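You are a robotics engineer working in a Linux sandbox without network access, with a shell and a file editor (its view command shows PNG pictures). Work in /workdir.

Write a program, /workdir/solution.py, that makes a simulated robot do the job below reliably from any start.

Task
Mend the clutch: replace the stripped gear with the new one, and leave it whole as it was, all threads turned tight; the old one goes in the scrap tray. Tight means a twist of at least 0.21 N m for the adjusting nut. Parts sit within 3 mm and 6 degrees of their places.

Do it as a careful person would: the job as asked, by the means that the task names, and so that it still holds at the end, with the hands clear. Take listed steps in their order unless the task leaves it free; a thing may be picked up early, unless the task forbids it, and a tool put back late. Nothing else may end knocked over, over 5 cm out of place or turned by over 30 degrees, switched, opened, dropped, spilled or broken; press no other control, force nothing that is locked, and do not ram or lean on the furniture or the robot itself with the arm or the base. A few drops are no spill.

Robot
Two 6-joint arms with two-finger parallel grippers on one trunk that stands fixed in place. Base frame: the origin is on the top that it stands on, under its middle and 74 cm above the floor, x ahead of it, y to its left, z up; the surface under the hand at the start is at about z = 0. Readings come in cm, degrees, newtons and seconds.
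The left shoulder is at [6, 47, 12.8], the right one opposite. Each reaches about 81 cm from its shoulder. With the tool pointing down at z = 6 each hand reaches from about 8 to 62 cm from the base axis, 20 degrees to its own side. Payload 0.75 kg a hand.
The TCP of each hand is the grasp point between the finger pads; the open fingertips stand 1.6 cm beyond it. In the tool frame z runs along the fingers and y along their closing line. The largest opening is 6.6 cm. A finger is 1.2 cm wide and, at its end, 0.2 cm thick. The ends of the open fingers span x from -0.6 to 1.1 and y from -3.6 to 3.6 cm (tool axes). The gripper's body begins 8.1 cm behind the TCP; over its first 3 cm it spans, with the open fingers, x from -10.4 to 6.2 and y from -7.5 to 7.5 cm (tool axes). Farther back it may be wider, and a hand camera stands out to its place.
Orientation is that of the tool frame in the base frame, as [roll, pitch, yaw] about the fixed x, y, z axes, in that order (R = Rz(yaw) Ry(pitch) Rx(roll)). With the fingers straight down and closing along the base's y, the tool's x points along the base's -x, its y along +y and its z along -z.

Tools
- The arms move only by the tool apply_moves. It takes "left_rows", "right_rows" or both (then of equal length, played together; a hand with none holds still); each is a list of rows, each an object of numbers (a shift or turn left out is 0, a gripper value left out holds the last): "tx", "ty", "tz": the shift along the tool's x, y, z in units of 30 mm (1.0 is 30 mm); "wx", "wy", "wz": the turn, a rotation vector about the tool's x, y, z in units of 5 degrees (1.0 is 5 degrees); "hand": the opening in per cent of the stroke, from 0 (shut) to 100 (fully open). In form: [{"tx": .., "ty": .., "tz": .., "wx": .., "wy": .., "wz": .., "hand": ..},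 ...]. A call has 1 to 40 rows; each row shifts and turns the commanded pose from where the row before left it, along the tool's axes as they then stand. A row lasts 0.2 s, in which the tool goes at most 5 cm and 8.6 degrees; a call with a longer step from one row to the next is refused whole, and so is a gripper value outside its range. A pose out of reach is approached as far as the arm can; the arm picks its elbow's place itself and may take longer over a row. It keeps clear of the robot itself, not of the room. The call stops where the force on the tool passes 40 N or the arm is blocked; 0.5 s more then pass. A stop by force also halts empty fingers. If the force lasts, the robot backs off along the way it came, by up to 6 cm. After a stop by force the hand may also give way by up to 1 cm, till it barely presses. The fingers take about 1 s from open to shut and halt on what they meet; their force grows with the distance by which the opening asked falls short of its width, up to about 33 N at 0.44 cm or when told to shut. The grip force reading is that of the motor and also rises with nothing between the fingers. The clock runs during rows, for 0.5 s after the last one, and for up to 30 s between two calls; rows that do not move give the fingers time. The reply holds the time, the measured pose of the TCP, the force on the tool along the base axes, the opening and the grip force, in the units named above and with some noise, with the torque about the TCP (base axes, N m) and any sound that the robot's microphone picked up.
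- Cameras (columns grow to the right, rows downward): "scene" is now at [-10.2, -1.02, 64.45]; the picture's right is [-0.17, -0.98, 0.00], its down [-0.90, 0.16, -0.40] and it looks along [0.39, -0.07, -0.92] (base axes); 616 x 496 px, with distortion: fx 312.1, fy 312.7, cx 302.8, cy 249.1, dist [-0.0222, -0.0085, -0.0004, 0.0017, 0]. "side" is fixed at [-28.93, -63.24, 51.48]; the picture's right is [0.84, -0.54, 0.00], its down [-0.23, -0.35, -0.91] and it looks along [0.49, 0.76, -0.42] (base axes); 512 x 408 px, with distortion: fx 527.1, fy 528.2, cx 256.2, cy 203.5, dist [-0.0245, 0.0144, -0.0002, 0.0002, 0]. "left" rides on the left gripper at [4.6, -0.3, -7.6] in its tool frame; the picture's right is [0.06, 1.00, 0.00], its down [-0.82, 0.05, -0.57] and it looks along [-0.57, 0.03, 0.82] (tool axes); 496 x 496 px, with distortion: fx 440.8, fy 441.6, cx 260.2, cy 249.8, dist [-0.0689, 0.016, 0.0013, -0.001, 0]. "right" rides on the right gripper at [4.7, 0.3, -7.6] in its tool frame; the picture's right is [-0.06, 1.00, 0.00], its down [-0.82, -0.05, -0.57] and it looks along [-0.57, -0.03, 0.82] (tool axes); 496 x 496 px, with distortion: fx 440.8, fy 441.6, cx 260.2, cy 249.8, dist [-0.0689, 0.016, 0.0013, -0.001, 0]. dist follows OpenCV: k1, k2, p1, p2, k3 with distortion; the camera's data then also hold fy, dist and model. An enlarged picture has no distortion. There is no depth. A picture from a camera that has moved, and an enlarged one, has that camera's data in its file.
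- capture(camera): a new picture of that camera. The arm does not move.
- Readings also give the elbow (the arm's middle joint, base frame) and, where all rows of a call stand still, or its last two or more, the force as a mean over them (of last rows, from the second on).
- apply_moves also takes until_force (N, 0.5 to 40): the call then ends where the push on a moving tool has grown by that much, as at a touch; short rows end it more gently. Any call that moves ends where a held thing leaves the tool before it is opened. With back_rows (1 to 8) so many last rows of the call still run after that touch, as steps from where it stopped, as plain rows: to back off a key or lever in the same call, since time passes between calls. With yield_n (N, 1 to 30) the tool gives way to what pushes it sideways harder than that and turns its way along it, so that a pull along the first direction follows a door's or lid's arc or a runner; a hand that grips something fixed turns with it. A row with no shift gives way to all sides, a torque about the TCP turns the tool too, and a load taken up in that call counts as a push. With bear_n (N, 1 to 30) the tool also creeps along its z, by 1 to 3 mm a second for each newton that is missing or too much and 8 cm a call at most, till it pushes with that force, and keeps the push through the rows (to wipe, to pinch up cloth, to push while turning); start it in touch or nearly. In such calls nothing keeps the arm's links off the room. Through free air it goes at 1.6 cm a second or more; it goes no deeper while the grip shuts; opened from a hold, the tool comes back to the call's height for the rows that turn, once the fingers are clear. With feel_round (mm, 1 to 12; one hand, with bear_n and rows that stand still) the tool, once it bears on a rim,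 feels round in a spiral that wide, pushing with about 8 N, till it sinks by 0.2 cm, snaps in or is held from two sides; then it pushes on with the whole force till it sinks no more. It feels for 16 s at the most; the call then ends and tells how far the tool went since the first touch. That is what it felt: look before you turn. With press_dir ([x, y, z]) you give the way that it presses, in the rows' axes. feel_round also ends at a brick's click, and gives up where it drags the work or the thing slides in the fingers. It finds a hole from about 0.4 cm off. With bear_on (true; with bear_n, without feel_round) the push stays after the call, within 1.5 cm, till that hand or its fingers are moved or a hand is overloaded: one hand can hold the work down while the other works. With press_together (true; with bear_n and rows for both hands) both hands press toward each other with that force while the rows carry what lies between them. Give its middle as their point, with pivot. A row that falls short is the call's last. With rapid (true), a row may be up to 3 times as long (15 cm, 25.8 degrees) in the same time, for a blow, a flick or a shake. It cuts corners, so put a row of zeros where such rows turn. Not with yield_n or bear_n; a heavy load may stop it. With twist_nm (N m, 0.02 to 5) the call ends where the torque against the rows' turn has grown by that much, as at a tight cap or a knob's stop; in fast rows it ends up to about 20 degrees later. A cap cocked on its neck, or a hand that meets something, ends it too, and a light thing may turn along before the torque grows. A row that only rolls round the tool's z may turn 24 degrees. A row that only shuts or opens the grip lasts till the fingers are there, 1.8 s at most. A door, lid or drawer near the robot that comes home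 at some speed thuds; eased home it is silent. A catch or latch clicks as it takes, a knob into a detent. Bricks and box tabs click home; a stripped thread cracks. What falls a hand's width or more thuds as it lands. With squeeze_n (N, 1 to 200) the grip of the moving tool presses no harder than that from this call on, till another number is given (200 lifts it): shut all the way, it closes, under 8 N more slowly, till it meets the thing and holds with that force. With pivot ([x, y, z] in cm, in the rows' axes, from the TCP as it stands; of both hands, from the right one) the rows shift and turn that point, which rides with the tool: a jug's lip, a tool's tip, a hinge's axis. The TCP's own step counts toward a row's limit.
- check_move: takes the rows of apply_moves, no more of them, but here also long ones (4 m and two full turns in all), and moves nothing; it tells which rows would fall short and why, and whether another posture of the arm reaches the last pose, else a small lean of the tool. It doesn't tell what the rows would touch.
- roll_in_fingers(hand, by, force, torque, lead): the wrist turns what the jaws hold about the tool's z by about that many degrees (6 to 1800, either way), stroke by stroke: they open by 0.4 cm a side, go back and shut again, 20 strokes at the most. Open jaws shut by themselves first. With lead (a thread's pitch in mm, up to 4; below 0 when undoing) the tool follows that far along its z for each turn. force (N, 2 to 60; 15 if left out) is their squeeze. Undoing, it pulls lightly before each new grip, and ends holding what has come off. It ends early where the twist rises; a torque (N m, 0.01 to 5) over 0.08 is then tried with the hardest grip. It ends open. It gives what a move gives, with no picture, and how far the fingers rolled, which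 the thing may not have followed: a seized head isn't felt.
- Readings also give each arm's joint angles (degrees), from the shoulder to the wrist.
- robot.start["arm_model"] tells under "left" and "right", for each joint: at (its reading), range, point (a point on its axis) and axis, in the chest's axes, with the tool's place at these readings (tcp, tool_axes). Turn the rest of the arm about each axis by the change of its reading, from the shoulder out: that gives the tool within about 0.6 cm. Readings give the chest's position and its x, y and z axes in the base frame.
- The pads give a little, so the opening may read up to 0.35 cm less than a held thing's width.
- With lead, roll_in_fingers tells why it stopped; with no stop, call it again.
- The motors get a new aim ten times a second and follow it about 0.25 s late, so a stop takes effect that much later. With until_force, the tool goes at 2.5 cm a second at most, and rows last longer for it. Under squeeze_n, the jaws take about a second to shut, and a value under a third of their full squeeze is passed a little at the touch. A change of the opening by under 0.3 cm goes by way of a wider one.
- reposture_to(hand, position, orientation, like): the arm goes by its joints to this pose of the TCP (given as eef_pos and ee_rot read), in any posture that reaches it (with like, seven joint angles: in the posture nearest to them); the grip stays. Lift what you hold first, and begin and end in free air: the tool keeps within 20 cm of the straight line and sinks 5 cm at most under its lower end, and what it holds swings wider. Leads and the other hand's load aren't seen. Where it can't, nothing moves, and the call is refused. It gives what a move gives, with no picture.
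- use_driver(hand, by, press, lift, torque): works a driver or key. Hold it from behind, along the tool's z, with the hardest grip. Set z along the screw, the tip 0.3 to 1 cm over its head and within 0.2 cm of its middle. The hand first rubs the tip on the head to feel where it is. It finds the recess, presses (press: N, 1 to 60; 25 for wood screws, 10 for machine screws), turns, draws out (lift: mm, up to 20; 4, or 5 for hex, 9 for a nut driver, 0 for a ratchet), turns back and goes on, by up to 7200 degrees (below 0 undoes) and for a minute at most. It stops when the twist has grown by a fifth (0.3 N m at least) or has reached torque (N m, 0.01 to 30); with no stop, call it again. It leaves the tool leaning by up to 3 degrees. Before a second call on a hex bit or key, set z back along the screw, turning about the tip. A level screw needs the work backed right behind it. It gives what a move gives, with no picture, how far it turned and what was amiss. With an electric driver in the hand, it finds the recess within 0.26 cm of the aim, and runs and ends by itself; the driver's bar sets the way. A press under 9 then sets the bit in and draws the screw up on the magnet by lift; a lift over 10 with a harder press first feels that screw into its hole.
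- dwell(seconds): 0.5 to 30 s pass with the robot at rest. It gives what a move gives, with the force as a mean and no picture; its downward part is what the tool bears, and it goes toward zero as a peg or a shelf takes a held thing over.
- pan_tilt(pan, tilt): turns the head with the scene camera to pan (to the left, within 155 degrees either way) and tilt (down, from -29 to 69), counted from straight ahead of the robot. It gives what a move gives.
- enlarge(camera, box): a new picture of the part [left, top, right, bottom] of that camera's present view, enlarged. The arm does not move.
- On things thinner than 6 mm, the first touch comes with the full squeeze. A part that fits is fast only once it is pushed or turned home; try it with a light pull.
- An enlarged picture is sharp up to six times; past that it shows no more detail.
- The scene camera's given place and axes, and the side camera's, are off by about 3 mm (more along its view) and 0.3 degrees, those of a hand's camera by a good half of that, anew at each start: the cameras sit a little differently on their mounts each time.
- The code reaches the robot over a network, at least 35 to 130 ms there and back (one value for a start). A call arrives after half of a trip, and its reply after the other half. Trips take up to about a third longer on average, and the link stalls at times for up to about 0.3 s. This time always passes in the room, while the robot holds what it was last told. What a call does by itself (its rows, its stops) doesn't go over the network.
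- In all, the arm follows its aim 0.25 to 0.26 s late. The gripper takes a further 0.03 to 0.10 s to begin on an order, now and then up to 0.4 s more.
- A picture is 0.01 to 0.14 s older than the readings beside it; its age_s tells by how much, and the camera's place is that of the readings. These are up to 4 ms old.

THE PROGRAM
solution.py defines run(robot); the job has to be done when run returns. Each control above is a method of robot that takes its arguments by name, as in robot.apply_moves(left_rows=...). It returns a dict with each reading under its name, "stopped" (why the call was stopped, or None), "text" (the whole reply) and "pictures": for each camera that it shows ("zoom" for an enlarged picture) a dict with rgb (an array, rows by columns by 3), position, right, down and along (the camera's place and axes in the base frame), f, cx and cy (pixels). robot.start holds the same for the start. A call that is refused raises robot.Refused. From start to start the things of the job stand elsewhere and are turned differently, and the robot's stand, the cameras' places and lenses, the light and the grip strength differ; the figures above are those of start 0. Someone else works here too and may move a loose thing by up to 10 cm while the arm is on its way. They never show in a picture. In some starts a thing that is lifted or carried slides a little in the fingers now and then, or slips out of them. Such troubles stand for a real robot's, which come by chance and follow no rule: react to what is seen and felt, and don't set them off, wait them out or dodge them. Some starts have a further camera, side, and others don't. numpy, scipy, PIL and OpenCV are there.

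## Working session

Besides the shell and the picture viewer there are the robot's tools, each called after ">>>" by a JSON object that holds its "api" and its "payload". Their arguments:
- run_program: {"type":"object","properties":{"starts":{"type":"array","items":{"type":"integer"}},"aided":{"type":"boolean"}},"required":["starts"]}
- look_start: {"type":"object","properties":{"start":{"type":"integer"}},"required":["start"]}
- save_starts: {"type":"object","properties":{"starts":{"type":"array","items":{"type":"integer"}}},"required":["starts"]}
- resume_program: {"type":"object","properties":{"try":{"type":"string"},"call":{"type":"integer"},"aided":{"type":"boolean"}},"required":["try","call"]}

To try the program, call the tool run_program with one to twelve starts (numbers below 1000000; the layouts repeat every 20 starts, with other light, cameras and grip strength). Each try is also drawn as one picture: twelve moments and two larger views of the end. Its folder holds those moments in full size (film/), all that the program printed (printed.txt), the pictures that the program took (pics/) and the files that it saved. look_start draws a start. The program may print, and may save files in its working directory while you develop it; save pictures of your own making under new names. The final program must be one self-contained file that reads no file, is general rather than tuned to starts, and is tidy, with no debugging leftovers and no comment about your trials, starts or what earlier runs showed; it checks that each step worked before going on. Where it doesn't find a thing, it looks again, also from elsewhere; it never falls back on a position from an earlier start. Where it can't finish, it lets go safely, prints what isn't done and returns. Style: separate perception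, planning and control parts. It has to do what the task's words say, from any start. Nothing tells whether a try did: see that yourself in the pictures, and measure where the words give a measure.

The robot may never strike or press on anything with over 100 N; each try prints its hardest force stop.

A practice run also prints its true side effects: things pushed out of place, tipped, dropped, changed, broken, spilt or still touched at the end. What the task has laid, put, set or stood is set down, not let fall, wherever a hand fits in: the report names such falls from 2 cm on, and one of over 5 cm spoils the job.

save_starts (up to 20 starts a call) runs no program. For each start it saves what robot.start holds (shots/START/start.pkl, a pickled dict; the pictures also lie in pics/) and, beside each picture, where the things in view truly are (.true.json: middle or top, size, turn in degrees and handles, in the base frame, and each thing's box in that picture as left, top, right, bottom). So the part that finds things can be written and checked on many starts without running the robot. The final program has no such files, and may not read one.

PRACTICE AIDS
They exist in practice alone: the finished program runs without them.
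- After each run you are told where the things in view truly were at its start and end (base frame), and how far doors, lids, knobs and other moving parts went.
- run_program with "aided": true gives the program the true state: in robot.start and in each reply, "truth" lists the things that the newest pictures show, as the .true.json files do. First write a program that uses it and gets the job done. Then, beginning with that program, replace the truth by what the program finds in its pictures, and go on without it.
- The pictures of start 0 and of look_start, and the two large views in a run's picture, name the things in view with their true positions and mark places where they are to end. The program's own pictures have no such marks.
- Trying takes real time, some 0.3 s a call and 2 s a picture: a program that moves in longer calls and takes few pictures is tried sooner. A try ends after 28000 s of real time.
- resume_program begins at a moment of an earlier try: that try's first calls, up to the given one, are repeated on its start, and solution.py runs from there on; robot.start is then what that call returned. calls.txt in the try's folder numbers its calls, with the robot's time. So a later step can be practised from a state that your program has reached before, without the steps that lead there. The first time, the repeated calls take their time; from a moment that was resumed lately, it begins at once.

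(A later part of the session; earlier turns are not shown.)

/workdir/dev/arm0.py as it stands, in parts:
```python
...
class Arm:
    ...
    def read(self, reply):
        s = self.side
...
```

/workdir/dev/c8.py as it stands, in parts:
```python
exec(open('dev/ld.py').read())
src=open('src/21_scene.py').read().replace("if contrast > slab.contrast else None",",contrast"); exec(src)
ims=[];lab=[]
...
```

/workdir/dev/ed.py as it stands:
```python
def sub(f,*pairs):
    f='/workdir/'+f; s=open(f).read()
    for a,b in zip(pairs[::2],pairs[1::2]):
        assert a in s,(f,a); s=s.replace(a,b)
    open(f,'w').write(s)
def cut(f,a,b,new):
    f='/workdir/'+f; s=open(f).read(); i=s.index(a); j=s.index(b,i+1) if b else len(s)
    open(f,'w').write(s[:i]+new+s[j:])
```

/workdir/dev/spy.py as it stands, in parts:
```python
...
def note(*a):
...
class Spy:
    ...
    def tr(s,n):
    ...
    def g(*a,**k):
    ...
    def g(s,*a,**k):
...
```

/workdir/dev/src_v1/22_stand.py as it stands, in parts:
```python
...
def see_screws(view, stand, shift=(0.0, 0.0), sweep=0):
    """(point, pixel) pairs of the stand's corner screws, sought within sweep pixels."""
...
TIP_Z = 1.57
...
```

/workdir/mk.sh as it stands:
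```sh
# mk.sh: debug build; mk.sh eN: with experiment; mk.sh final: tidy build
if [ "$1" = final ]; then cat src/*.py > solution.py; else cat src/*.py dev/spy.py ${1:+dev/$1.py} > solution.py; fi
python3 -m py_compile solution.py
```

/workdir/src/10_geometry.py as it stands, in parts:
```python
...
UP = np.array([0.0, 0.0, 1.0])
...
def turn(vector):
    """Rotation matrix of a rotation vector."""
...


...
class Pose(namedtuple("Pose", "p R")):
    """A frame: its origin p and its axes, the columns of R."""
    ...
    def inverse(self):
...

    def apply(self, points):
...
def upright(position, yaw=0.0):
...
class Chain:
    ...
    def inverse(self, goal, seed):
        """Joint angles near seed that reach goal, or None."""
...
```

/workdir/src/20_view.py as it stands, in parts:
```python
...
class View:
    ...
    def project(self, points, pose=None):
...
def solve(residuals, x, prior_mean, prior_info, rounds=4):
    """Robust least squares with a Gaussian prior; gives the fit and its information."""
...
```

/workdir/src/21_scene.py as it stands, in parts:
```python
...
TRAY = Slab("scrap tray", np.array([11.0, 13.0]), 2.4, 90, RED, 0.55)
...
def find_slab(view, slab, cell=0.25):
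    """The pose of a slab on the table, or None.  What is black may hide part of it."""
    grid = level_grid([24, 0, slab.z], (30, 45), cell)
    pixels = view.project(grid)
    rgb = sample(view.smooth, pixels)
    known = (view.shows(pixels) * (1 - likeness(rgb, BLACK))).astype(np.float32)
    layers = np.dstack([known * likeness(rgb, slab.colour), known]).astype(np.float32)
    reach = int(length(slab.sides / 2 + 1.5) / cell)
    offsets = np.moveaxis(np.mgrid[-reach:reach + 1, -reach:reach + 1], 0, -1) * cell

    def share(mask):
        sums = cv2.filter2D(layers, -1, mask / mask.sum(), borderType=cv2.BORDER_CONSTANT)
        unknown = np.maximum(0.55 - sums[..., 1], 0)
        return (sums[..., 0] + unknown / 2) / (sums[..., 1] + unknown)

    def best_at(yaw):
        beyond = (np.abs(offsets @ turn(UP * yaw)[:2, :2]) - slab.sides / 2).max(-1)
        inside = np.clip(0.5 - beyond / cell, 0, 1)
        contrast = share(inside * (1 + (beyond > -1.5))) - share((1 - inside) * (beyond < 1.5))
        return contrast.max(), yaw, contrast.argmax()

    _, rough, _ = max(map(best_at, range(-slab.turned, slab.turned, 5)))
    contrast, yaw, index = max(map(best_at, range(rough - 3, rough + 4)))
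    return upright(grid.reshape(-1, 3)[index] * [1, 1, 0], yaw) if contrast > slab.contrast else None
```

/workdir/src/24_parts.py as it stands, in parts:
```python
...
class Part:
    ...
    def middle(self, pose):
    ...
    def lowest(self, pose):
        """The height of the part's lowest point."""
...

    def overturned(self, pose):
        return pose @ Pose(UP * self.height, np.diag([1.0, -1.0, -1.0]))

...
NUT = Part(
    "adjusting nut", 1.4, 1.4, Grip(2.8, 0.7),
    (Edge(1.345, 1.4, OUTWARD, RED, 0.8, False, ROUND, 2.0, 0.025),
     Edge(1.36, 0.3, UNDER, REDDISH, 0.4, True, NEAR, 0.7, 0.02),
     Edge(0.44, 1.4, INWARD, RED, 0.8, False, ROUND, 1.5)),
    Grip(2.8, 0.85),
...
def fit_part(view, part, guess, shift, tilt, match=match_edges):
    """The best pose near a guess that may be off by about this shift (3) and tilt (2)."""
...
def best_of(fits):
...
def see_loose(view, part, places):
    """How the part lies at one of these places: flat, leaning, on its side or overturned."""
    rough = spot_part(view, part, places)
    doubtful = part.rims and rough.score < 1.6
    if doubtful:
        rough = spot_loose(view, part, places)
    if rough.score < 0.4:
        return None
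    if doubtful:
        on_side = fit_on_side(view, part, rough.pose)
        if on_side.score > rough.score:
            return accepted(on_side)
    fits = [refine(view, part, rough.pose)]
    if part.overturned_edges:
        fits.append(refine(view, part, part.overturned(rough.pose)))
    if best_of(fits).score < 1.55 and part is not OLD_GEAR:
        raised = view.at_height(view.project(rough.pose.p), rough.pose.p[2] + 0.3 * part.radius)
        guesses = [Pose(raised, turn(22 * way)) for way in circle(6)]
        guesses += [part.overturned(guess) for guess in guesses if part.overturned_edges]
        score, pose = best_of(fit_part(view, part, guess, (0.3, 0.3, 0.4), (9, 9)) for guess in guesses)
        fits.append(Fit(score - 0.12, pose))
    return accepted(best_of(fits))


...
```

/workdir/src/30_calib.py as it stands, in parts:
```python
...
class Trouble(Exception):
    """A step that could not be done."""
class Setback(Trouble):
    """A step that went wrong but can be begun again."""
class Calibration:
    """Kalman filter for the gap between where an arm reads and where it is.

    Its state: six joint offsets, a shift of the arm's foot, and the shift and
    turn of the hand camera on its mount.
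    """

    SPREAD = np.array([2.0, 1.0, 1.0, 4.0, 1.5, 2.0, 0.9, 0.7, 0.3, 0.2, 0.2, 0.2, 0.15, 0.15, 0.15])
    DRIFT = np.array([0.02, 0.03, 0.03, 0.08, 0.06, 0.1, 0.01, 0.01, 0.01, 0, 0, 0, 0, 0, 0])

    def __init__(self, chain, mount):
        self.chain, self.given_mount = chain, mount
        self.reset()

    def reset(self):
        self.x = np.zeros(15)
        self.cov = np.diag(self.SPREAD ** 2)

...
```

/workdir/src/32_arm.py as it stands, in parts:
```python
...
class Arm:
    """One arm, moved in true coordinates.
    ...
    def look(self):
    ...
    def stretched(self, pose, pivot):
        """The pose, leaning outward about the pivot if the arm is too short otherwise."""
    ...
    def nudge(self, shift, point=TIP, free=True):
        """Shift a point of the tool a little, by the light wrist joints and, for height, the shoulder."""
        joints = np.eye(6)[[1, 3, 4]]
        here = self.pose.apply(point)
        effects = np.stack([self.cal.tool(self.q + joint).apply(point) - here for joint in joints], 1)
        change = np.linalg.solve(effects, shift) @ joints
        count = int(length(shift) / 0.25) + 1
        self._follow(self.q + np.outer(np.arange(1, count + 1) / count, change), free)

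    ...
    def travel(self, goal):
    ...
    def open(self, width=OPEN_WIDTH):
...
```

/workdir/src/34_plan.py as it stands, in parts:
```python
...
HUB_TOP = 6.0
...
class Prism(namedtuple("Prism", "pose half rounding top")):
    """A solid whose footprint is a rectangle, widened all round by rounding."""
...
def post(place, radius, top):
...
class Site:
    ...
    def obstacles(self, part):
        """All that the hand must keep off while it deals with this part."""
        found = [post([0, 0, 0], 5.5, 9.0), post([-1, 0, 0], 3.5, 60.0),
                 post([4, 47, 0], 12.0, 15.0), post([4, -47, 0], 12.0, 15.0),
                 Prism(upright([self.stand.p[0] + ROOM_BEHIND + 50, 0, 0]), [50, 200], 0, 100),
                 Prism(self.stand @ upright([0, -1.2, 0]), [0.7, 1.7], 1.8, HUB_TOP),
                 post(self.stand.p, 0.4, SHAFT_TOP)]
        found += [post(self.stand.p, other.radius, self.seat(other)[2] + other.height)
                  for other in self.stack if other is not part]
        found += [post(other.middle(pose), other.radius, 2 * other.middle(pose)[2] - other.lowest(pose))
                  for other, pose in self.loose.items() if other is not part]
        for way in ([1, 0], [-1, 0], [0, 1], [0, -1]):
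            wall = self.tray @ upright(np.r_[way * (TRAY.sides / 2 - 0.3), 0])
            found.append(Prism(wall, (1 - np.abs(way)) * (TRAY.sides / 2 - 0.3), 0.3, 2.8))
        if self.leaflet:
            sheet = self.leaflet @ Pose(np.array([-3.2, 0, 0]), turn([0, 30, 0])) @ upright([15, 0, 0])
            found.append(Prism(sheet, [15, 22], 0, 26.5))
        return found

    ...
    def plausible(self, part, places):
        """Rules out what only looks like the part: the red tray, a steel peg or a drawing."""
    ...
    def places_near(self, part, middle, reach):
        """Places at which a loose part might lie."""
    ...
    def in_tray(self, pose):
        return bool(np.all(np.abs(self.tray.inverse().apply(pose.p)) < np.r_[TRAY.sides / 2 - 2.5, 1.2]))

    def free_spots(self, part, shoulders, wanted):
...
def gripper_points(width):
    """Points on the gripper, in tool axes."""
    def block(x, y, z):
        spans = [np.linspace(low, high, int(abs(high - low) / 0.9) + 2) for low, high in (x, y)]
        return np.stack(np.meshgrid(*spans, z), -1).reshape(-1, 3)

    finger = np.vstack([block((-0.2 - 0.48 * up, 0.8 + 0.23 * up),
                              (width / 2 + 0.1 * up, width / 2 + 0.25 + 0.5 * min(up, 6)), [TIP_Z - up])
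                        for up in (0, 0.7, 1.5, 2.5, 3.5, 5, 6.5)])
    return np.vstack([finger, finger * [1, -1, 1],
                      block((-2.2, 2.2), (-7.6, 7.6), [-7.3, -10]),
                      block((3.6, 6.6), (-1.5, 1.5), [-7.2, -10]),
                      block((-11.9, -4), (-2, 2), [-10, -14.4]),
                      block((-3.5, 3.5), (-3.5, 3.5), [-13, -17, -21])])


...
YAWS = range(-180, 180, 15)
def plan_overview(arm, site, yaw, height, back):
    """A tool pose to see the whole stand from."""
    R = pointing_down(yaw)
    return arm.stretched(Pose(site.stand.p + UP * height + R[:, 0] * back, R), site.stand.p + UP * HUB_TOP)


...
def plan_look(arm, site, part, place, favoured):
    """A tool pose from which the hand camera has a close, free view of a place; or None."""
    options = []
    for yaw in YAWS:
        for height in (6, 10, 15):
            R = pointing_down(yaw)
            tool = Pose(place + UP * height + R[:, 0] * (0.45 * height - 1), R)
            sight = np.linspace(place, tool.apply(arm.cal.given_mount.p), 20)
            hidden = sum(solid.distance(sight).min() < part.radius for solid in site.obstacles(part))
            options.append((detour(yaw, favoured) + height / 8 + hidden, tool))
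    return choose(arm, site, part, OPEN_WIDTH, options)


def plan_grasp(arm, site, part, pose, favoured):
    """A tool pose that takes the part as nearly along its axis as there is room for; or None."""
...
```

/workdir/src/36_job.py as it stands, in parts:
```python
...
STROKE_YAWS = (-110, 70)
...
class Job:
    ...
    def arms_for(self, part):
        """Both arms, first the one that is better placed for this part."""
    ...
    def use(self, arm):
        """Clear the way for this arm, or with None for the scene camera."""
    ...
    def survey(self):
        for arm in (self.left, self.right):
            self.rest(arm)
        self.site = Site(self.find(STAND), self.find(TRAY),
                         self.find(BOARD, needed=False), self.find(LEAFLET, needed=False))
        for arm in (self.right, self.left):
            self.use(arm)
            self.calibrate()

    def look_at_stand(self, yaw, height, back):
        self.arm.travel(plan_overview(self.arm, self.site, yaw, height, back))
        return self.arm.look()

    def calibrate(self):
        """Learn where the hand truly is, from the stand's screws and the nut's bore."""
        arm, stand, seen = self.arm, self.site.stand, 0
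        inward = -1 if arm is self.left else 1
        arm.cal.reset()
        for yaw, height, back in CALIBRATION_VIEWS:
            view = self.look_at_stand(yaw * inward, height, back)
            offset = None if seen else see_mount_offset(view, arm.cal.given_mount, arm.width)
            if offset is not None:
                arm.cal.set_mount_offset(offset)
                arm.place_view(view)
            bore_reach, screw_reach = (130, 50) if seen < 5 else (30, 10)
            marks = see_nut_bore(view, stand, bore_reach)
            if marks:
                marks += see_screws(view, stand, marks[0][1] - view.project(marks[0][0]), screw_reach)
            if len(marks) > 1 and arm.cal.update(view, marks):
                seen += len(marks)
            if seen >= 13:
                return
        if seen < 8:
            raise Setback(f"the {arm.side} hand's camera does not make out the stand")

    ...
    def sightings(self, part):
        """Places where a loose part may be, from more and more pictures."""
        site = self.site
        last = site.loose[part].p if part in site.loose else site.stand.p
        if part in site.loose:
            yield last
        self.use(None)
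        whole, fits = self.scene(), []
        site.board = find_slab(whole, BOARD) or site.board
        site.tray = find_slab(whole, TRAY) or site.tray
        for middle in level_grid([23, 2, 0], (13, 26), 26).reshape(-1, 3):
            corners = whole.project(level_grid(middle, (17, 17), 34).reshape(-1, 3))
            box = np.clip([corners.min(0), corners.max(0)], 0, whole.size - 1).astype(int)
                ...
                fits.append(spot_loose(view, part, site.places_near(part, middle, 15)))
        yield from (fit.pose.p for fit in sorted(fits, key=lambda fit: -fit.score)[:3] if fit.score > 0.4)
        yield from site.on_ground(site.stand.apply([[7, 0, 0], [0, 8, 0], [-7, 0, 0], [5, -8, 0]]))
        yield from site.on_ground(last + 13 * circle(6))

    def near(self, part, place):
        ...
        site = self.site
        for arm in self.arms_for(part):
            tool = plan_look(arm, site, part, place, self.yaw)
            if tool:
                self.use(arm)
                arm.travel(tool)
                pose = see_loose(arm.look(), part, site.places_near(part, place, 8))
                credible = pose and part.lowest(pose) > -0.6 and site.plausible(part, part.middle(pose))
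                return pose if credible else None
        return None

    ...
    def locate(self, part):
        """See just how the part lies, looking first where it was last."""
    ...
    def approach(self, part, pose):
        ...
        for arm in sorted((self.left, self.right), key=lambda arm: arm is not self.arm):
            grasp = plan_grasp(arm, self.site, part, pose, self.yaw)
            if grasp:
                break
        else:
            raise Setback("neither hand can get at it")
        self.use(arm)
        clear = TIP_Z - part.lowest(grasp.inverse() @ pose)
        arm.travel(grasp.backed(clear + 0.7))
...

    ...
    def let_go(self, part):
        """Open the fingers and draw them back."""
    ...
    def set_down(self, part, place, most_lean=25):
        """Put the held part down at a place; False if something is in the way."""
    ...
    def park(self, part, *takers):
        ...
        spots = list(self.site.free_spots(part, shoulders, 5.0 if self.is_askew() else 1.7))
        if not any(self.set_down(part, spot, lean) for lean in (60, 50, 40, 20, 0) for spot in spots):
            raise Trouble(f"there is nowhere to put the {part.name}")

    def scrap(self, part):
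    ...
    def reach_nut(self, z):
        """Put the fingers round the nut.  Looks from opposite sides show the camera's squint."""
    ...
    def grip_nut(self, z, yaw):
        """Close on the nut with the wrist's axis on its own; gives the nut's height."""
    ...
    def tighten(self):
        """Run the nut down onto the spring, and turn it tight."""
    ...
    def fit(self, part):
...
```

```bash
cd /workdir && grep -h "#" runs/0[23]*/log.txt | sed -E 's/^ *[0-9]+ +[0-9]+ +//; s/[0-9.]+/N/g' | cut -c1-230 | sort | uniq -c | sort -rn | head -20; ls dev; cat dev/e15.py | head -30
```

```text
     60 # apply_moves stopped in row N (left hand): the torque grew by the amount asked; the commanded pose is now the measured one []
     18 # apply_moves None ['heard: thud']
      1 # apply_moves stopped in row N (right hand): the held thing left the tool; the commanded pose is now the measured one []
      1 # apply_moves stopped in row N (left hand): the held thing left the tool; the commanded pose is now the measured one []
      1 # apply_moves stopped in row N (left hand): the held thing left the tool; the commanded pose is now the measured one ['heard: thud']
      1 # apply_moves None ['heard: thud, thud, thud']
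a1.py
a2.py
a3.py
a4.py
a5.py
a6.py
a7.py
arm0.py
b1.py
b2.py
b3.py
b4.py
b5.py
base.py
c1.py
c2.py
c3.py
c4.py
c5.py
c6.py
c7.py
c8.py
c9.py
cal.pkl
d1.py
d2.py
dbg.py
dbg0.py
e1.py
e10.py
e11.py
e12.py
e13.py
e14.py
e15.py
e2.py
e3.py
e4.py
e5.py
e6.py
e7.py
e8.py
e9.py
ed.py
f1.py
f10.py
f2.py
f3.py
f4.py
f5.py
f6.py
f7.py
f8.py
f9.py
fake.py
kin.py
ld.py
old22.py
sh.py
spy.py
src_v1
vis.py
w1.py
w2.py
w3.py
w4.py
w5.py
w6.py


def main(robot):
    job=Job(robot)
    job.persist(job.prepare,NEW_GEAR)
    for p in (NUT,SPRING,PLATE,DISC): job.persist(job.take_off,p)
    job.persist(job.take,OLD_GEAR); site=job.site; arm=job.arm
    arm.travel(Pose(site.tray.p+UP*13,pointing_down(0))); site.record(OLD_GEAR,arm.pose@job.held); arm.open(); arm.wait()
    x,y=site.stand.p[:2]
    job.persist(job.take,OLD_GEAR)
    if y<0:
        print('A: carried away and back'); arm.travel(Pose(site.tray.p+[5,-15,20],pointing_down(0)))
    elif y>5:
        print('B: parked and taken again'); job.park(OLD_GEAR); job.persist(job.take,OLD_GEAR)
    else:
        print('C: other corner'); l=site.tray.inverse().apply(job.foot()); print(l)
        job.set_down(OLD_GEAR,site.tray.apply([-np.sign(l[0])*1.5,-np.sign(l[1])*2.5,TRAY_FLOOR])) or job.set_down(OLD_GEAR,site.tray.apply([0,-np.sign(l[1])*2.5,TRAY_FLOOR]))
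    if job.holding: job.scrap(OLD_GEAR)
    job.use(None)
```

```bash
cd /workdir && cat > /tmp/e.py <<'EOF'
exec(open('/workdir/dev/ed.py').read())
sub('src/36_job.py',
'''        for arm in self.arms_for(part):
            tool = plan_look(arm, site, part, place, self.yaw)
            if tool:
                self.use(arm)
                arm.travel(tool)
                pose = see_loose(arm.look(), part, site.places_near(part, place, 8))
                credible = pose and part.lowest(pose) > -0.6 and site.plausible(part, part.middle(pose))
                return pose if credible else None
''','''        for arm in self.arms_for(part):
            self.use(arm)
            tool = plan_look(arm, site, part, place, self.yaw)
            if tool:
                arm.travel(tool)
                pose = see_loose(arm.look(), part, site.places_near(part, place, 8))
                above_table = pose and part.lowest(pose) > -0.6
                return pose if above_table and site.plausible(part, part.middle(pose)) else None
''',
'''            grasp = plan_grasp(arm, self.site, part, pose, self.yaw)
            if grasp:
                break
        else:
            raise Setback("neither hand can get at it")
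        self.use(arm)
''','''            self.use(arm)
            grasp = plan_grasp(arm, self.site, part, pose, self.yaw)
            if grasp:
                break
        else:
            raise Setback("neither hand can get at it")
''',
'''                marks += see_screws(view, stand, marks[0][1] - view.project(marks[0][0]), screw_reach)
''','''                bore, pixel = marks[0]
                marks += see_screws(view, stand, pixel - view.project(bore), screw_reach)
''',
'''        yield from (fit.pose.p for fit in sorted(fits, key=lambda fit: -fit.score)[:3] if fit.score > 0.4)
''','''        fits.sort(key=lambda fit: -fit.score)
        yield from (fit.pose.p for fit in fits[:3] if fit.score > 0.4)
''',
'''        if not any(self.set_down(part, spot, lean) for lean in (60, 50, 40, 20, 0) for spot in spots):
            raise Trouble(f"there is nowhere to put the {part.name}")
''','''        for lean in (60, 50, 40, 20, 0):
            if any(self.set_down(part, spot, lean) for spot in spots):
                return
        raise Trouble(f"there is nowhere to put the {part.name}")
''')
sub('src/21_scene.py',
'''    return upright(grid.reshape(-1, 3)[index] * [1, 1, 0], yaw) if contrast > slab.contrast else None
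''','''    middle = grid.reshape(-1, 3)[index] * [1, 1, 0]
    return upright(middle, yaw) if contrast > slab.contrast else None
''')
sub('src/24_parts.py',
'''        score, pose = best_of(fit_part(view, part, guess, (0.3, 0.3, 0.4), (9, 9)) for guess in guesses)
''','''        score, pose = best_of(fit_part(view, part, guess, (0.3, 0.3, 0.4), (9, 9))
                              for guess in guesses)
''')
sub('src/30_calib.py',
'''    SPREAD = np.array([2.0, 1.0, 1.0, 4.0, 1.5, 2.0, 0.9, 0.7, 0.3, 0.2, 0.2, 0.2, 0.15, 0.15, 0.15])
    DRIFT = np.array([0.02, 0.03, 0.03, 0.08, 0.06, 0.1, 0.01, 0.01, 0.01, 0, 0, 0, 0, 0, 0])
''','''    SPREAD = np.r_[[2.0, 1.0, 1.0, 4.0, 1.5, 2.0], [0.9, 0.7, 0.3], [0.2] * 3, [0.15] * 3]
    DRIFT = np.r_[[0.02, 0.03, 0.03, 0.08, 0.06, 0.1], [0.01] * 3, [0.0] * 6]
''')
sub('src/32_arm.py',
'''        """Shift a point of the tool a little, by the light wrist joints and, for height, the shoulder."""
''','''        """Shift a point of the tool a little: by the light wrist joints, and the shoulder."""
''',
'''        effects = np.stack([self.cal.tool(self.q + joint).apply(point) - here for joint in joints], 1)
        change = np.linalg.solve(effects, shift) @ joints
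''','''        effects = [self.cal.tool(self.q + joint).apply(point) - here for joint in joints]
        change = np.linalg.solve(np.stack(effects, 1), shift) @ joints
''')
sub('src/34_plan.py',
'''        found += [post(other.middle(pose), other.radius, 2 * other.middle(pose)[2] - other.lowest(pose))
''','''        found += [post(other.middle(pose), other.radius, other.highest(pose))
''',
'''        return bool(np.all(np.abs(self.tray.inverse().apply(pose.p)) < np.r_[TRAY.sides / 2 - 2.5, 1.2]))
''','''        offset = np.abs(self.tray.inverse().apply(pose.p))
        return bool(np.all(offset < np.r_[TRAY.sides / 2 - 2.5, 1.2]))
''',
'''    finger = np.vstack([block((-0.2 - 0.48 * up, 0.8 + 0.23 * up),
                              (width / 2 + 0.1 * up, width / 2 + 0.25 + 0.5 * min(up, 6)), [TIP_Z - up])
                        for up in (0, 0.7, 1.5, 2.5, 3.5, 5, 6.5)])
''','''    def section(up):
        faces = width / 2 + np.array([0.1 * up, 0.25 + 0.5 * min(up, 6)])
        return block((-0.2 - 0.48 * up, 0.8 + 0.23 * up), faces, [TIP_Z - up])

    finger = np.vstack([section(up) for up in (0, 0.7, 1.5, 2.5, 3.5, 5, 6.5)])
''',
'''    return arm.stretched(Pose(site.stand.p + UP * height + R[:, 0] * back, R), site.stand.p + UP * HUB_TOP)
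''','''    above = Pose(site.stand.p + UP * height + R[:, 0] * back, R)
    return arm.stretched(above, site.stand.p + UP * HUB_TOP)
''',
'''    options = []
    for yaw in YAWS:
        for height in (6, 10, 15):
''','''    options, solids = [], site.obstacles(part)
    for yaw in YAWS:
        for height in (6, 10, 15):
''',
'''part.radius for solid in site.obstacles(part))
''','''part.radius for solid in solids)
''')
sub('src/24_parts.py',
'''    def overturned(self, pose):
''','''    def highest(self, pose):
        return 2 * self.middle(pose)[2] - self.lowest(pose)

    def overturned(self, pose):
''')
EOF
python3 /tmp/e.py; awk 'length>100{print FILENAME": "FNR": "length}' src/*.py
cat > dev/e16.py <<'EOF'


def main(robot):
    job=Job(robot); job.survey(); job.locate(NUT); arm=job.arm
    def yaw(tag):
        robot.capture(camera='left'); t=SP.tr('adjusting nut'); s=SP.tr('stand'); g=SP.tr('pressure')
        note('YAW',tag,'q6 %.0f'%arm.q[5],'nut',t and t['yaw'],t and t['centre'][2],'stand',s and s['yaw'],'plate',g and g['yaw'],'Tz',arm.torque[2])
    job.reach_nut(11.1)
    z=job.grip_nut(11.1,STROKE_YAWS[0]); yaw('start')
    for i in range(10): arm.roll(-3); yaw('undo0')
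    arm.roll(-150); yaw('loose')
    z=job.grip_nut(z,STROKE_YAWS[0]); arm.roll(-90); yaw('loose')
    r=Arm.roll
    def roll(s,by,**k):
        x=r(s,by,**k)
        if abs(by)==3: yaw('wring')
        return x
    Arm.roll=roll
    global THREAD_START
    THREAD_START=11.2
    job.tighten(); yaw('after'); Arm.roll=r
    job.reach_nut(11.1); job.grip_nut(11.1,STROKE_YAWS[0]); yaw('regrip')
    for i in range(20): arm.roll(-3); yaw('undo1')
    job.let_go(NUT)
EOF
sh mk.sh e16
```

```text
src/34_plan.py: 87: 103
```

>>> {"api": "run_program", "payload": {"starts": [107,106,104], "aided": true}}

```text
start 107: the program ran to its end; ended at 245 s after 213 calls; force stops 0; side effects: none; picture: runs/035_start107/film.png
truly, at the start (base frame, cm): new gear middle [24.0, 27.2, 2.4], turned -90.0 degrees; friction disc middle [19.5, 2.0, 7.6], turned -90.0 degrees; pressure plate middle [19.5, 2.0, 8.5], turned -90.0 degrees; clutch spring middle [19.5, 2.0, 10.1], turned -90.0 degrees; adjusting nut middle [19.5, 2.0, 11.8], turned -90.0 degrees; stripped gear middle [19.5, 2.0, 6.7], turned -90.0 degrees; scrap tray top [22.7, -23.0, 0.4], turned -86.0 degrees; clutch leaflet middle [45.6, -1.9, 13.3], turned -90.0 degrees; peg board middle [19.5, 23.0, 1.1], turned -90.0 degrees; gearbox stand middle [19.5, 2.0, 6.1], turned -90.0 degrees; scrap tray middle [22.7, -23.0, 1.4], turned -86.0 degrees
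truly, at the end (base frame, cm): new gear middle [24.0, 27.2, 2.4], turned -90.0 degrees; friction disc middle [19.1, 2.6, 7.7], turned -70.0 degrees; pressure plate middle [19.1, 2.6, 8.5], turned -70.0 degrees; clutch spring middle [19.1, 2.6, 10.1], turned -70.0 degrees; adjusting nut middle [19.1, 2.6, 11.8], turned -39.0 degrees; stripped gear middle [19.1, 2.6, 6.7], turned -70.0 degrees; scrap tray top [22.7, -23.0, 0.4], turned -86.0 degrees; gearbox stand middle [19.1, 2.6, 6.1], turned -70.0 degrees; peg board middle [19.5, 23.0, 1.1], turned -90.0 degrees; clutch leaflet middle [45.6, -1.9, 13.3], turned -90.0 degrees; scrap tray middle [22.7, -23.0, 1.4], turned -86.0 degrees

start 106: the program ran to its end; ended at 252 s after 216 calls; force stops 0; side effects: none; picture: runs/035_start106/film.png
truly, at the start (base frame, cm): new gear middle [21.7, 9.9, 1.2], turned 121.0 degrees; friction disc middle [14.5, 7.0, 7.6], turned -90.0 degrees; pressure plate middle [14.5, 7.0, 8.5], turned -90.0 degrees; clutch spring middle [14.5, 7.0, 10.1], turned -90.0 degrees; adjusting nut middle [14.5, 7.0, 11.8], turned -90.0 degrees; stripped gear middle [14.5, 7.0, 6.7], turned -90.0 degrees; scrap tray top [12.0, -12.9, 0.4], turned -66.0 degrees; clutch leaflet middle [41.8, 4.0, 13.3], turned -89.0 degrees; gearbox stand middle [14.5, 7.0, 6.1], turned -90.0 degrees; peg board middle [15.3, 29.4, 1.1], turned -75.0 degrees; scrap tray middle [12.0, -12.9, 1.4], turned -66.0 degrees
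truly, at the end (base frame, cm): new gear middle [22.7, 10.1, 0.7], turned 117.0 degrees; friction disc middle [14.3, 7.6, 7.6], turned -71.0 degrees; pressure plate middle [14.3, 7.6, 8.5], turned -71.0 degrees; clutch spring middle [14.3, 7.6, 10.1], turned -72.0 degrees; adjusting nut middle [14.3, 7.6, 11.8], turned -67.0 degrees; stripped gear middle [14.3, 7.6, 6.7], turned -71.0 degrees; scrap tray top [12.0, -12.9, 0.4], turned -66.0 degrees; gearbox stand middle [14.3, 7.6, 6.1], turned -71.0 degrees; scrap tray middle [12.0, -12.9, 1.4], turned -66.0 degrees; peg board middle [15.3, 29.4, 1.1], turned -75.0 degrees; clutch leaflet middle [41.8, 4.0, 13.3], turned -89.0 degrees

start 104: the program ran to its end; ended at 240 s after 208 calls; force stops 0; side effects: none; picture: runs/035_start104/film.png
truly, at the start (base frame, cm): new gear middle [24.0, 27.2, 2.4], turned -90.0 degrees; friction disc middle [19.5, 2.0, 7.6], turned -90.0 degrees; pressure plate middle [19.5, 2.0, 8.5], turned -90.0 degrees; clutch spring middle [19.5, 2.0, 10.1], turned -90.0 degrees; adjusting nut middle [19.5, 2.0, 11.8], turned -90.0 degrees; stripped gear middle [19.5, 2.0, 6.7], turned -90.0 degrees; scrap tray top [18.2, -22.3, 0.4], turned -105.0 degrees; clutch leaflet middle [44.4, 4.5, 13.3], turned -82.0 degrees; gearbox stand middle [19.5, 2.0, 6.1], turned -90.0 degrees; scrap tray middle [18.2, -22.3, 1.4], turned -105.0 degrees; peg board middle [19.5, 23.0, 1.1], turned -90.0 degrees
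truly, at the end (base frame, cm): new gear middle [24.0, 27.2, 2.4], turned -90.0 degrees; friction disc middle [19.1, 2.5, 7.7], turned -70.0 degrees; pressure plate middle [19.1, 2.5, 8.5], turned -70.0 degrees; clutch spring middle [19.1, 2.5, 10.1], turned -70.0 degrees; adjusting nut middle [19.1, 2.6, 11.8], turned -39.0 degrees; stripped gear middle [19.1, 2.6, 6.7], turned -70.0 degrees; scrap tray top [18.2, -22.3, 0.4], turned -105.0 degrees; gearbox stand middle [19.1, 2.6, 6.1], turned -70.0 degrees; peg board middle [19.5, 23.0, 1.1], turned -90.0 degrees; clutch leaflet middle [44.4, 4.5, 13.3], turned -82.0 degrees; scrap tray middle [18.2, -22.3, 1.4], turned -105.0 degrees
```

```bash
cd /workdir && for s in 107 106 104; do echo == $s; grep -E "YAW|WRING|CRASH" runs/035_start$s/log.txt | awk '{ if ($3=="YAW") printf "%s q%s n%s s%s T%s | ", substr($4,1,5),$6,$8,$11,$15; else print $0}'; echo; done
```

```text
== 107
start q-40 n-90.0 s-90.0 T0.07 | undo0 q-38 n-88.0 s-90.0 T-0.15 | undo0 q-35 n-85.0 s-90.0 T-0.1 | undo0 q-32 n-82.0 s-90.0 T-0.12 | undo0 q-29 n-79.0 s-90.0 T-0.1 | undo0 q-26 n-76.0 s-90.0 T-0.13 | undo0 q-23 n-73.0 s-90.0 T-0.08 | undo0 q-20 n-70.0 s-90.0 T-0.05 | undo0 q-17 n-67.0 s-90.0 T-0.06 | undo0 q-14 n-64.0 s-90.0 T-0.09 | undo0 q-11 n-61.0 s-90.0 T-0.08 | loose q139 n87.0 s-90.0 T-0.03 | loose q49 n176.0 s-90.0 T-0.02 | wring q-5 n-74.0 s-70.0 T0.24 | wring q-8 n-76.0 s-70.0 T0.22 | wring q-11 n-79.0 s-70.0 T0.26 | wring q-14 n-81.0 s-70.0 T0.28 | wring q-17 n-82.0 s-70.0 T0.23 | wring q-20 n-82.0 s-70.0 T0.14 | wring q-23 n-82.0 s-70.0 T0.18 | wring q-26 n-82.0 s-70.0 T0.3 | wring q-29 n-84.0 s-70.0 T0.34 | wring q-32 n-87.0 s-70.0 T0.37 | wring q-35 n-89.0 s-70.0 T0.42 | wring q-38 n-91.0 s-70.0 T0.41 | wring q-40 n-93.0 s-70.0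 T0.42 | wring q-43 n-96.0 s-70.0 T0.5 | wring q-46 n-98.0 s-70.0 T0.54 |  152   197 WRING 0.31427847350652605 0.04855137377778002
after q-48 n-99.0 s-70.0 T-0.01 | regri q-39 n-99.0 s-70.0 T-0.05 | undo1 q-37 n-98.0 s-70.0 T-0.43 | undo1 q-34 n-95.0 s-70.0 T-0.36 | undo1 q-31 n-91.0 s-70.0 T-0.35 | undo1 q-28 n-89.0 s-70.0 T-0.34 | undo1 q-25 n-85.0 s-70.0 T-0.25 | undo1 q-22 n-83.0 s-70.0 T-0.25 | undo1 q-19 n-79.0 s-70.0 T-0.21 | undo1 q-16 n-76.0 s-70.0 T-0.18 | undo1 q-13 n-73.0 s-70.0 T-0.16 | undo1 q-9 n-70.0 s-70.0 T-0.14 | undo1 q-7 n-67.0 s-70.0 T-0.15 | undo1 q-3 n-63.0 s-70.0 T-0.12 | undo1 q-0 n-60.0 s-70.0 T-0.06 | undo1 q3 n-58.0 s-70.0 T-0.09 | undo1 q6 n-54.0 s-70.0 T-0.08 | undo1 q9 n-51.0 s-70.0 T-0.08 | undo1 q12 n-48.0 s-70.0 T0.0 | undo1 q15 n-45.0 s-70.0 T-0.09 | undo1 q18 n-42.0 s-70.0 T-0.08 | undo1 q21 n-39.0 s-70.0 T-0.07 | 
== 106
start q-31 n-90.0 s-90.0 T0.07 | undo0 q-29 n-88.0 s-90.0 T-0.12 | undo0 q-26 n-85.0 s-90.0 T-0.1 | undo0 q-23 n-81.0 s-90.0 T-0.11 | undo0 q-20 n-79.0 s-90.0 T-0.15 | undo0 q-17 n-76.0 s-90.0 T-0.1 | undo0 q-14 n-73.0 s-90.0 T-0.07 | undo0 q-11 n-70.0 s-90.0 T-0.04 | undo0 q-8 n-67.0 s-90.0 T-0.08 | undo0 q-5 n-64.0 s-90.0 T-0.05 | undo0 q-2 n-61.0 s-90.0 T-0.07 | loose q148 n88.0 s-90.0 T-0.04 | loose q58 n178.0 s-90.0 T-0.01 | wring q15 n-72.0 s-71.0 T0.17 | wring q12 n-75.0 s-71.0 T0.18 | wring q9 n-78.0 s-71.0 T0.26 | wring q7 n-81.0 s-71.0 T0.26 | wring q4 n-84.0 s-71.0 T0.3 | wring q1 n-87.0 s-71.0 T0.35 | wring q-2 n-89.0 s-71.0 T0.43 | wring q-5 n-92.0 s-71.0 T0.39 | wring q-8 n-95.0 s-71.0 T0.48 | wring q-11 n-96.0 s-71.0 T0.48 | wring q-14 n-97.0 s-71.0 T0.5 | wring q-17 n-98.0 s-71.0 T0.44 | wring q-20 n-99.0 s-71.0 T0.48 | wring q-23 n-100.0 s-71.0 T0.38 | wring q-26 n-101.0 s-71.0 T0.36 |  154   202 WRING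 0.3040843853886102 0.04448852199197591
after q-26 n-102.0 s-71.0 T-0.01 | regri q-32 n-102.0 s-71.0 T0.0 | undo1 q-30 n-101.0 s-71.0 T-0.42 | undo1 q-27 n-101.0 s-71.0 T-0.35 | undo1 q-24 n-100.0 s-71.0 T-0.3 | undo1 q-21 n-100.0 s-71.0 T-0.32 | undo1 q-18 n-100.0 s-71.0 T-0.25 | undo1 q-14 n-100.0 s-71.0 T-0.23 | undo1 q-11 n-100.0 s-71.0 T-0.13 | undo1 q-9 n-99.0 s-71.0 T-0.27 | undo1 q-6 n-99.0 s-71.0 T-0.35 | undo1 q-3 n-98.0 s-71.0 T-0.45 | undo1 q-1 n-95.0 s-71.0 T-0.41 | undo1 q3 n-92.0 s-71.0 T-0.33 | undo1 q6 n-88.0 s-71.0 T-0.28 | undo1 q9 n-86.0 s-71.0 T-0.29 | undo1 q12 n-82.0 s-71.0 T-0.19 | undo1 q15 n-80.0 s-71.0 T-0.18 | undo1 q19 n-76.0 s-71.0 T-0.15 | undo1 q21 n-74.0 s-71.0 T-0.14 | undo1 q25 n-70.0 s-71.0 T-0.15 | undo1 q27 n-68.0 s-71.0 T-0.15 | 
== 104
start q-36 n-90.0 s-90.0 T0.1 | undo0 q-34 n-88.0 s-90.0 T-0.17 | undo0 q-31 n-85.0 s-90.0 T-0.13 | undo0 q-28 n-82.0 s-90.0 T-0.11 | undo0 q-25 n-79.0 s-90.0 T-0.08 | undo0 q-22 n-76.0 s-90.0 T-0.08 | undo0 q-19 n-73.0 s-90.0 T-0.02 | undo0 q-16 n-70.0 s-90.0 T-0.09 | undo0 q-13 n-67.0 s-90.0 T-0.06 | undo0 q-10 n-65.0 s-90.0 T-0.06 | undo0 q-7 n-61.0 s-90.0 T-0.05 | loose q143 n87.0 s-90.0 T-0.01 | loose q53 n177.0 s-90.0 T-0.02 | wring q14 n-73.0 s-70.0 T0.19 | wring q11 n-76.0 s-70.0 T0.21 | wring q8 n-79.0 s-70.0 T0.28 | wring q6 n-82.0 s-70.0 T0.3 | wring q3 n-84.0 s-70.0 T0.32 | wring q0 n-87.0 s-70.0 T0.35 | wring q-3 n-89.0 s-70.0 T0.38 | wring q-6 n-91.0 s-70.0 T0.43 | wring q-9 n-93.0 s-70.0 T0.4 | wring q-12 n-95.0 s-70.0 T0.47 | wring q-15 n-97.0 s-70.0 T0.48 | wring q-17 n-98.0 s-70.0 T0.51 |  147   193 WRING 0.3238960540327348 0.04457822649360818
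after q-19 n-99.0 s-70.0 T0.02 | regri q-34 n-99.0 s-70.0 T-0.05 | undo1 q-33 n-98.0 s-70.0 T-0.4 | undo1 q-30 n-95.0 s-70.0 T-0.37 | undo1 q-27 n-92.0 s-70.0 T-0.33 | undo1 q-24 n-89.0 s-70.0 T-0.28 | undo1 q-21 n-86.0 s-70.0 T-0.24 | undo1 q-18 n-82.0 s-70.0 T-0.23 | undo1 q-14 n-79.0 s-70.0 T-0.16 | undo1 q-11 n-76.0 s-70.0 T-0.19 | undo1 q-8 n-73.0 s-70.0 T-0.16 | undo1 q-5 n-70.0 s-70.0 T-0.16 | undo1 q-2 n-67.0 s-70.0 T-0.14 | undo1 q1 n-64.0 s-70.0 T-0.11 | undo1 q4 n-60.0 s-70.0 T-0.07 | undo1 q7 n-58.0 s-70.0 T-0.08 | undo1 q10 n-55.0 s-70.0 T-0.09 | undo1 q13 n-52.0 s-70.0 T-0.07 | undo1 q16 n-49.0 s-70.0 T-0.09 | undo1 q19 n-46.0 s-70.0 T-0.09 | undo1 q22 n-43.0 s-70.0 T-0.04 | undo1 q25 n-40.0 s-70.0 T-0.05 | 
```

```bash
cd /workdir && cat > /tmp/e.py <<'EOF'
exec(open('/workdir/dev/ed.py').read())
sub('src/34_plan.py',
'''            sheet = self.leaflet @ Pose(np.array([-3.2, 0, 0]), turn([0, 30, 0])) @ upright([15, 0, 0])
            found.append(Prism(sheet, [15, 22], 0, 26.5))
''','''            sheet = self.leaflet @ Pose(np.array([-3.2, 0, 0]), turn([0, 30, 0]))
            found.append(Prism(sheet @ upright([15, 0, 0]), [15, 22], 0, 26.5))
''')
EOF
python3 /tmp/e.py
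sh mk.sh
```

```text
(no output)
```

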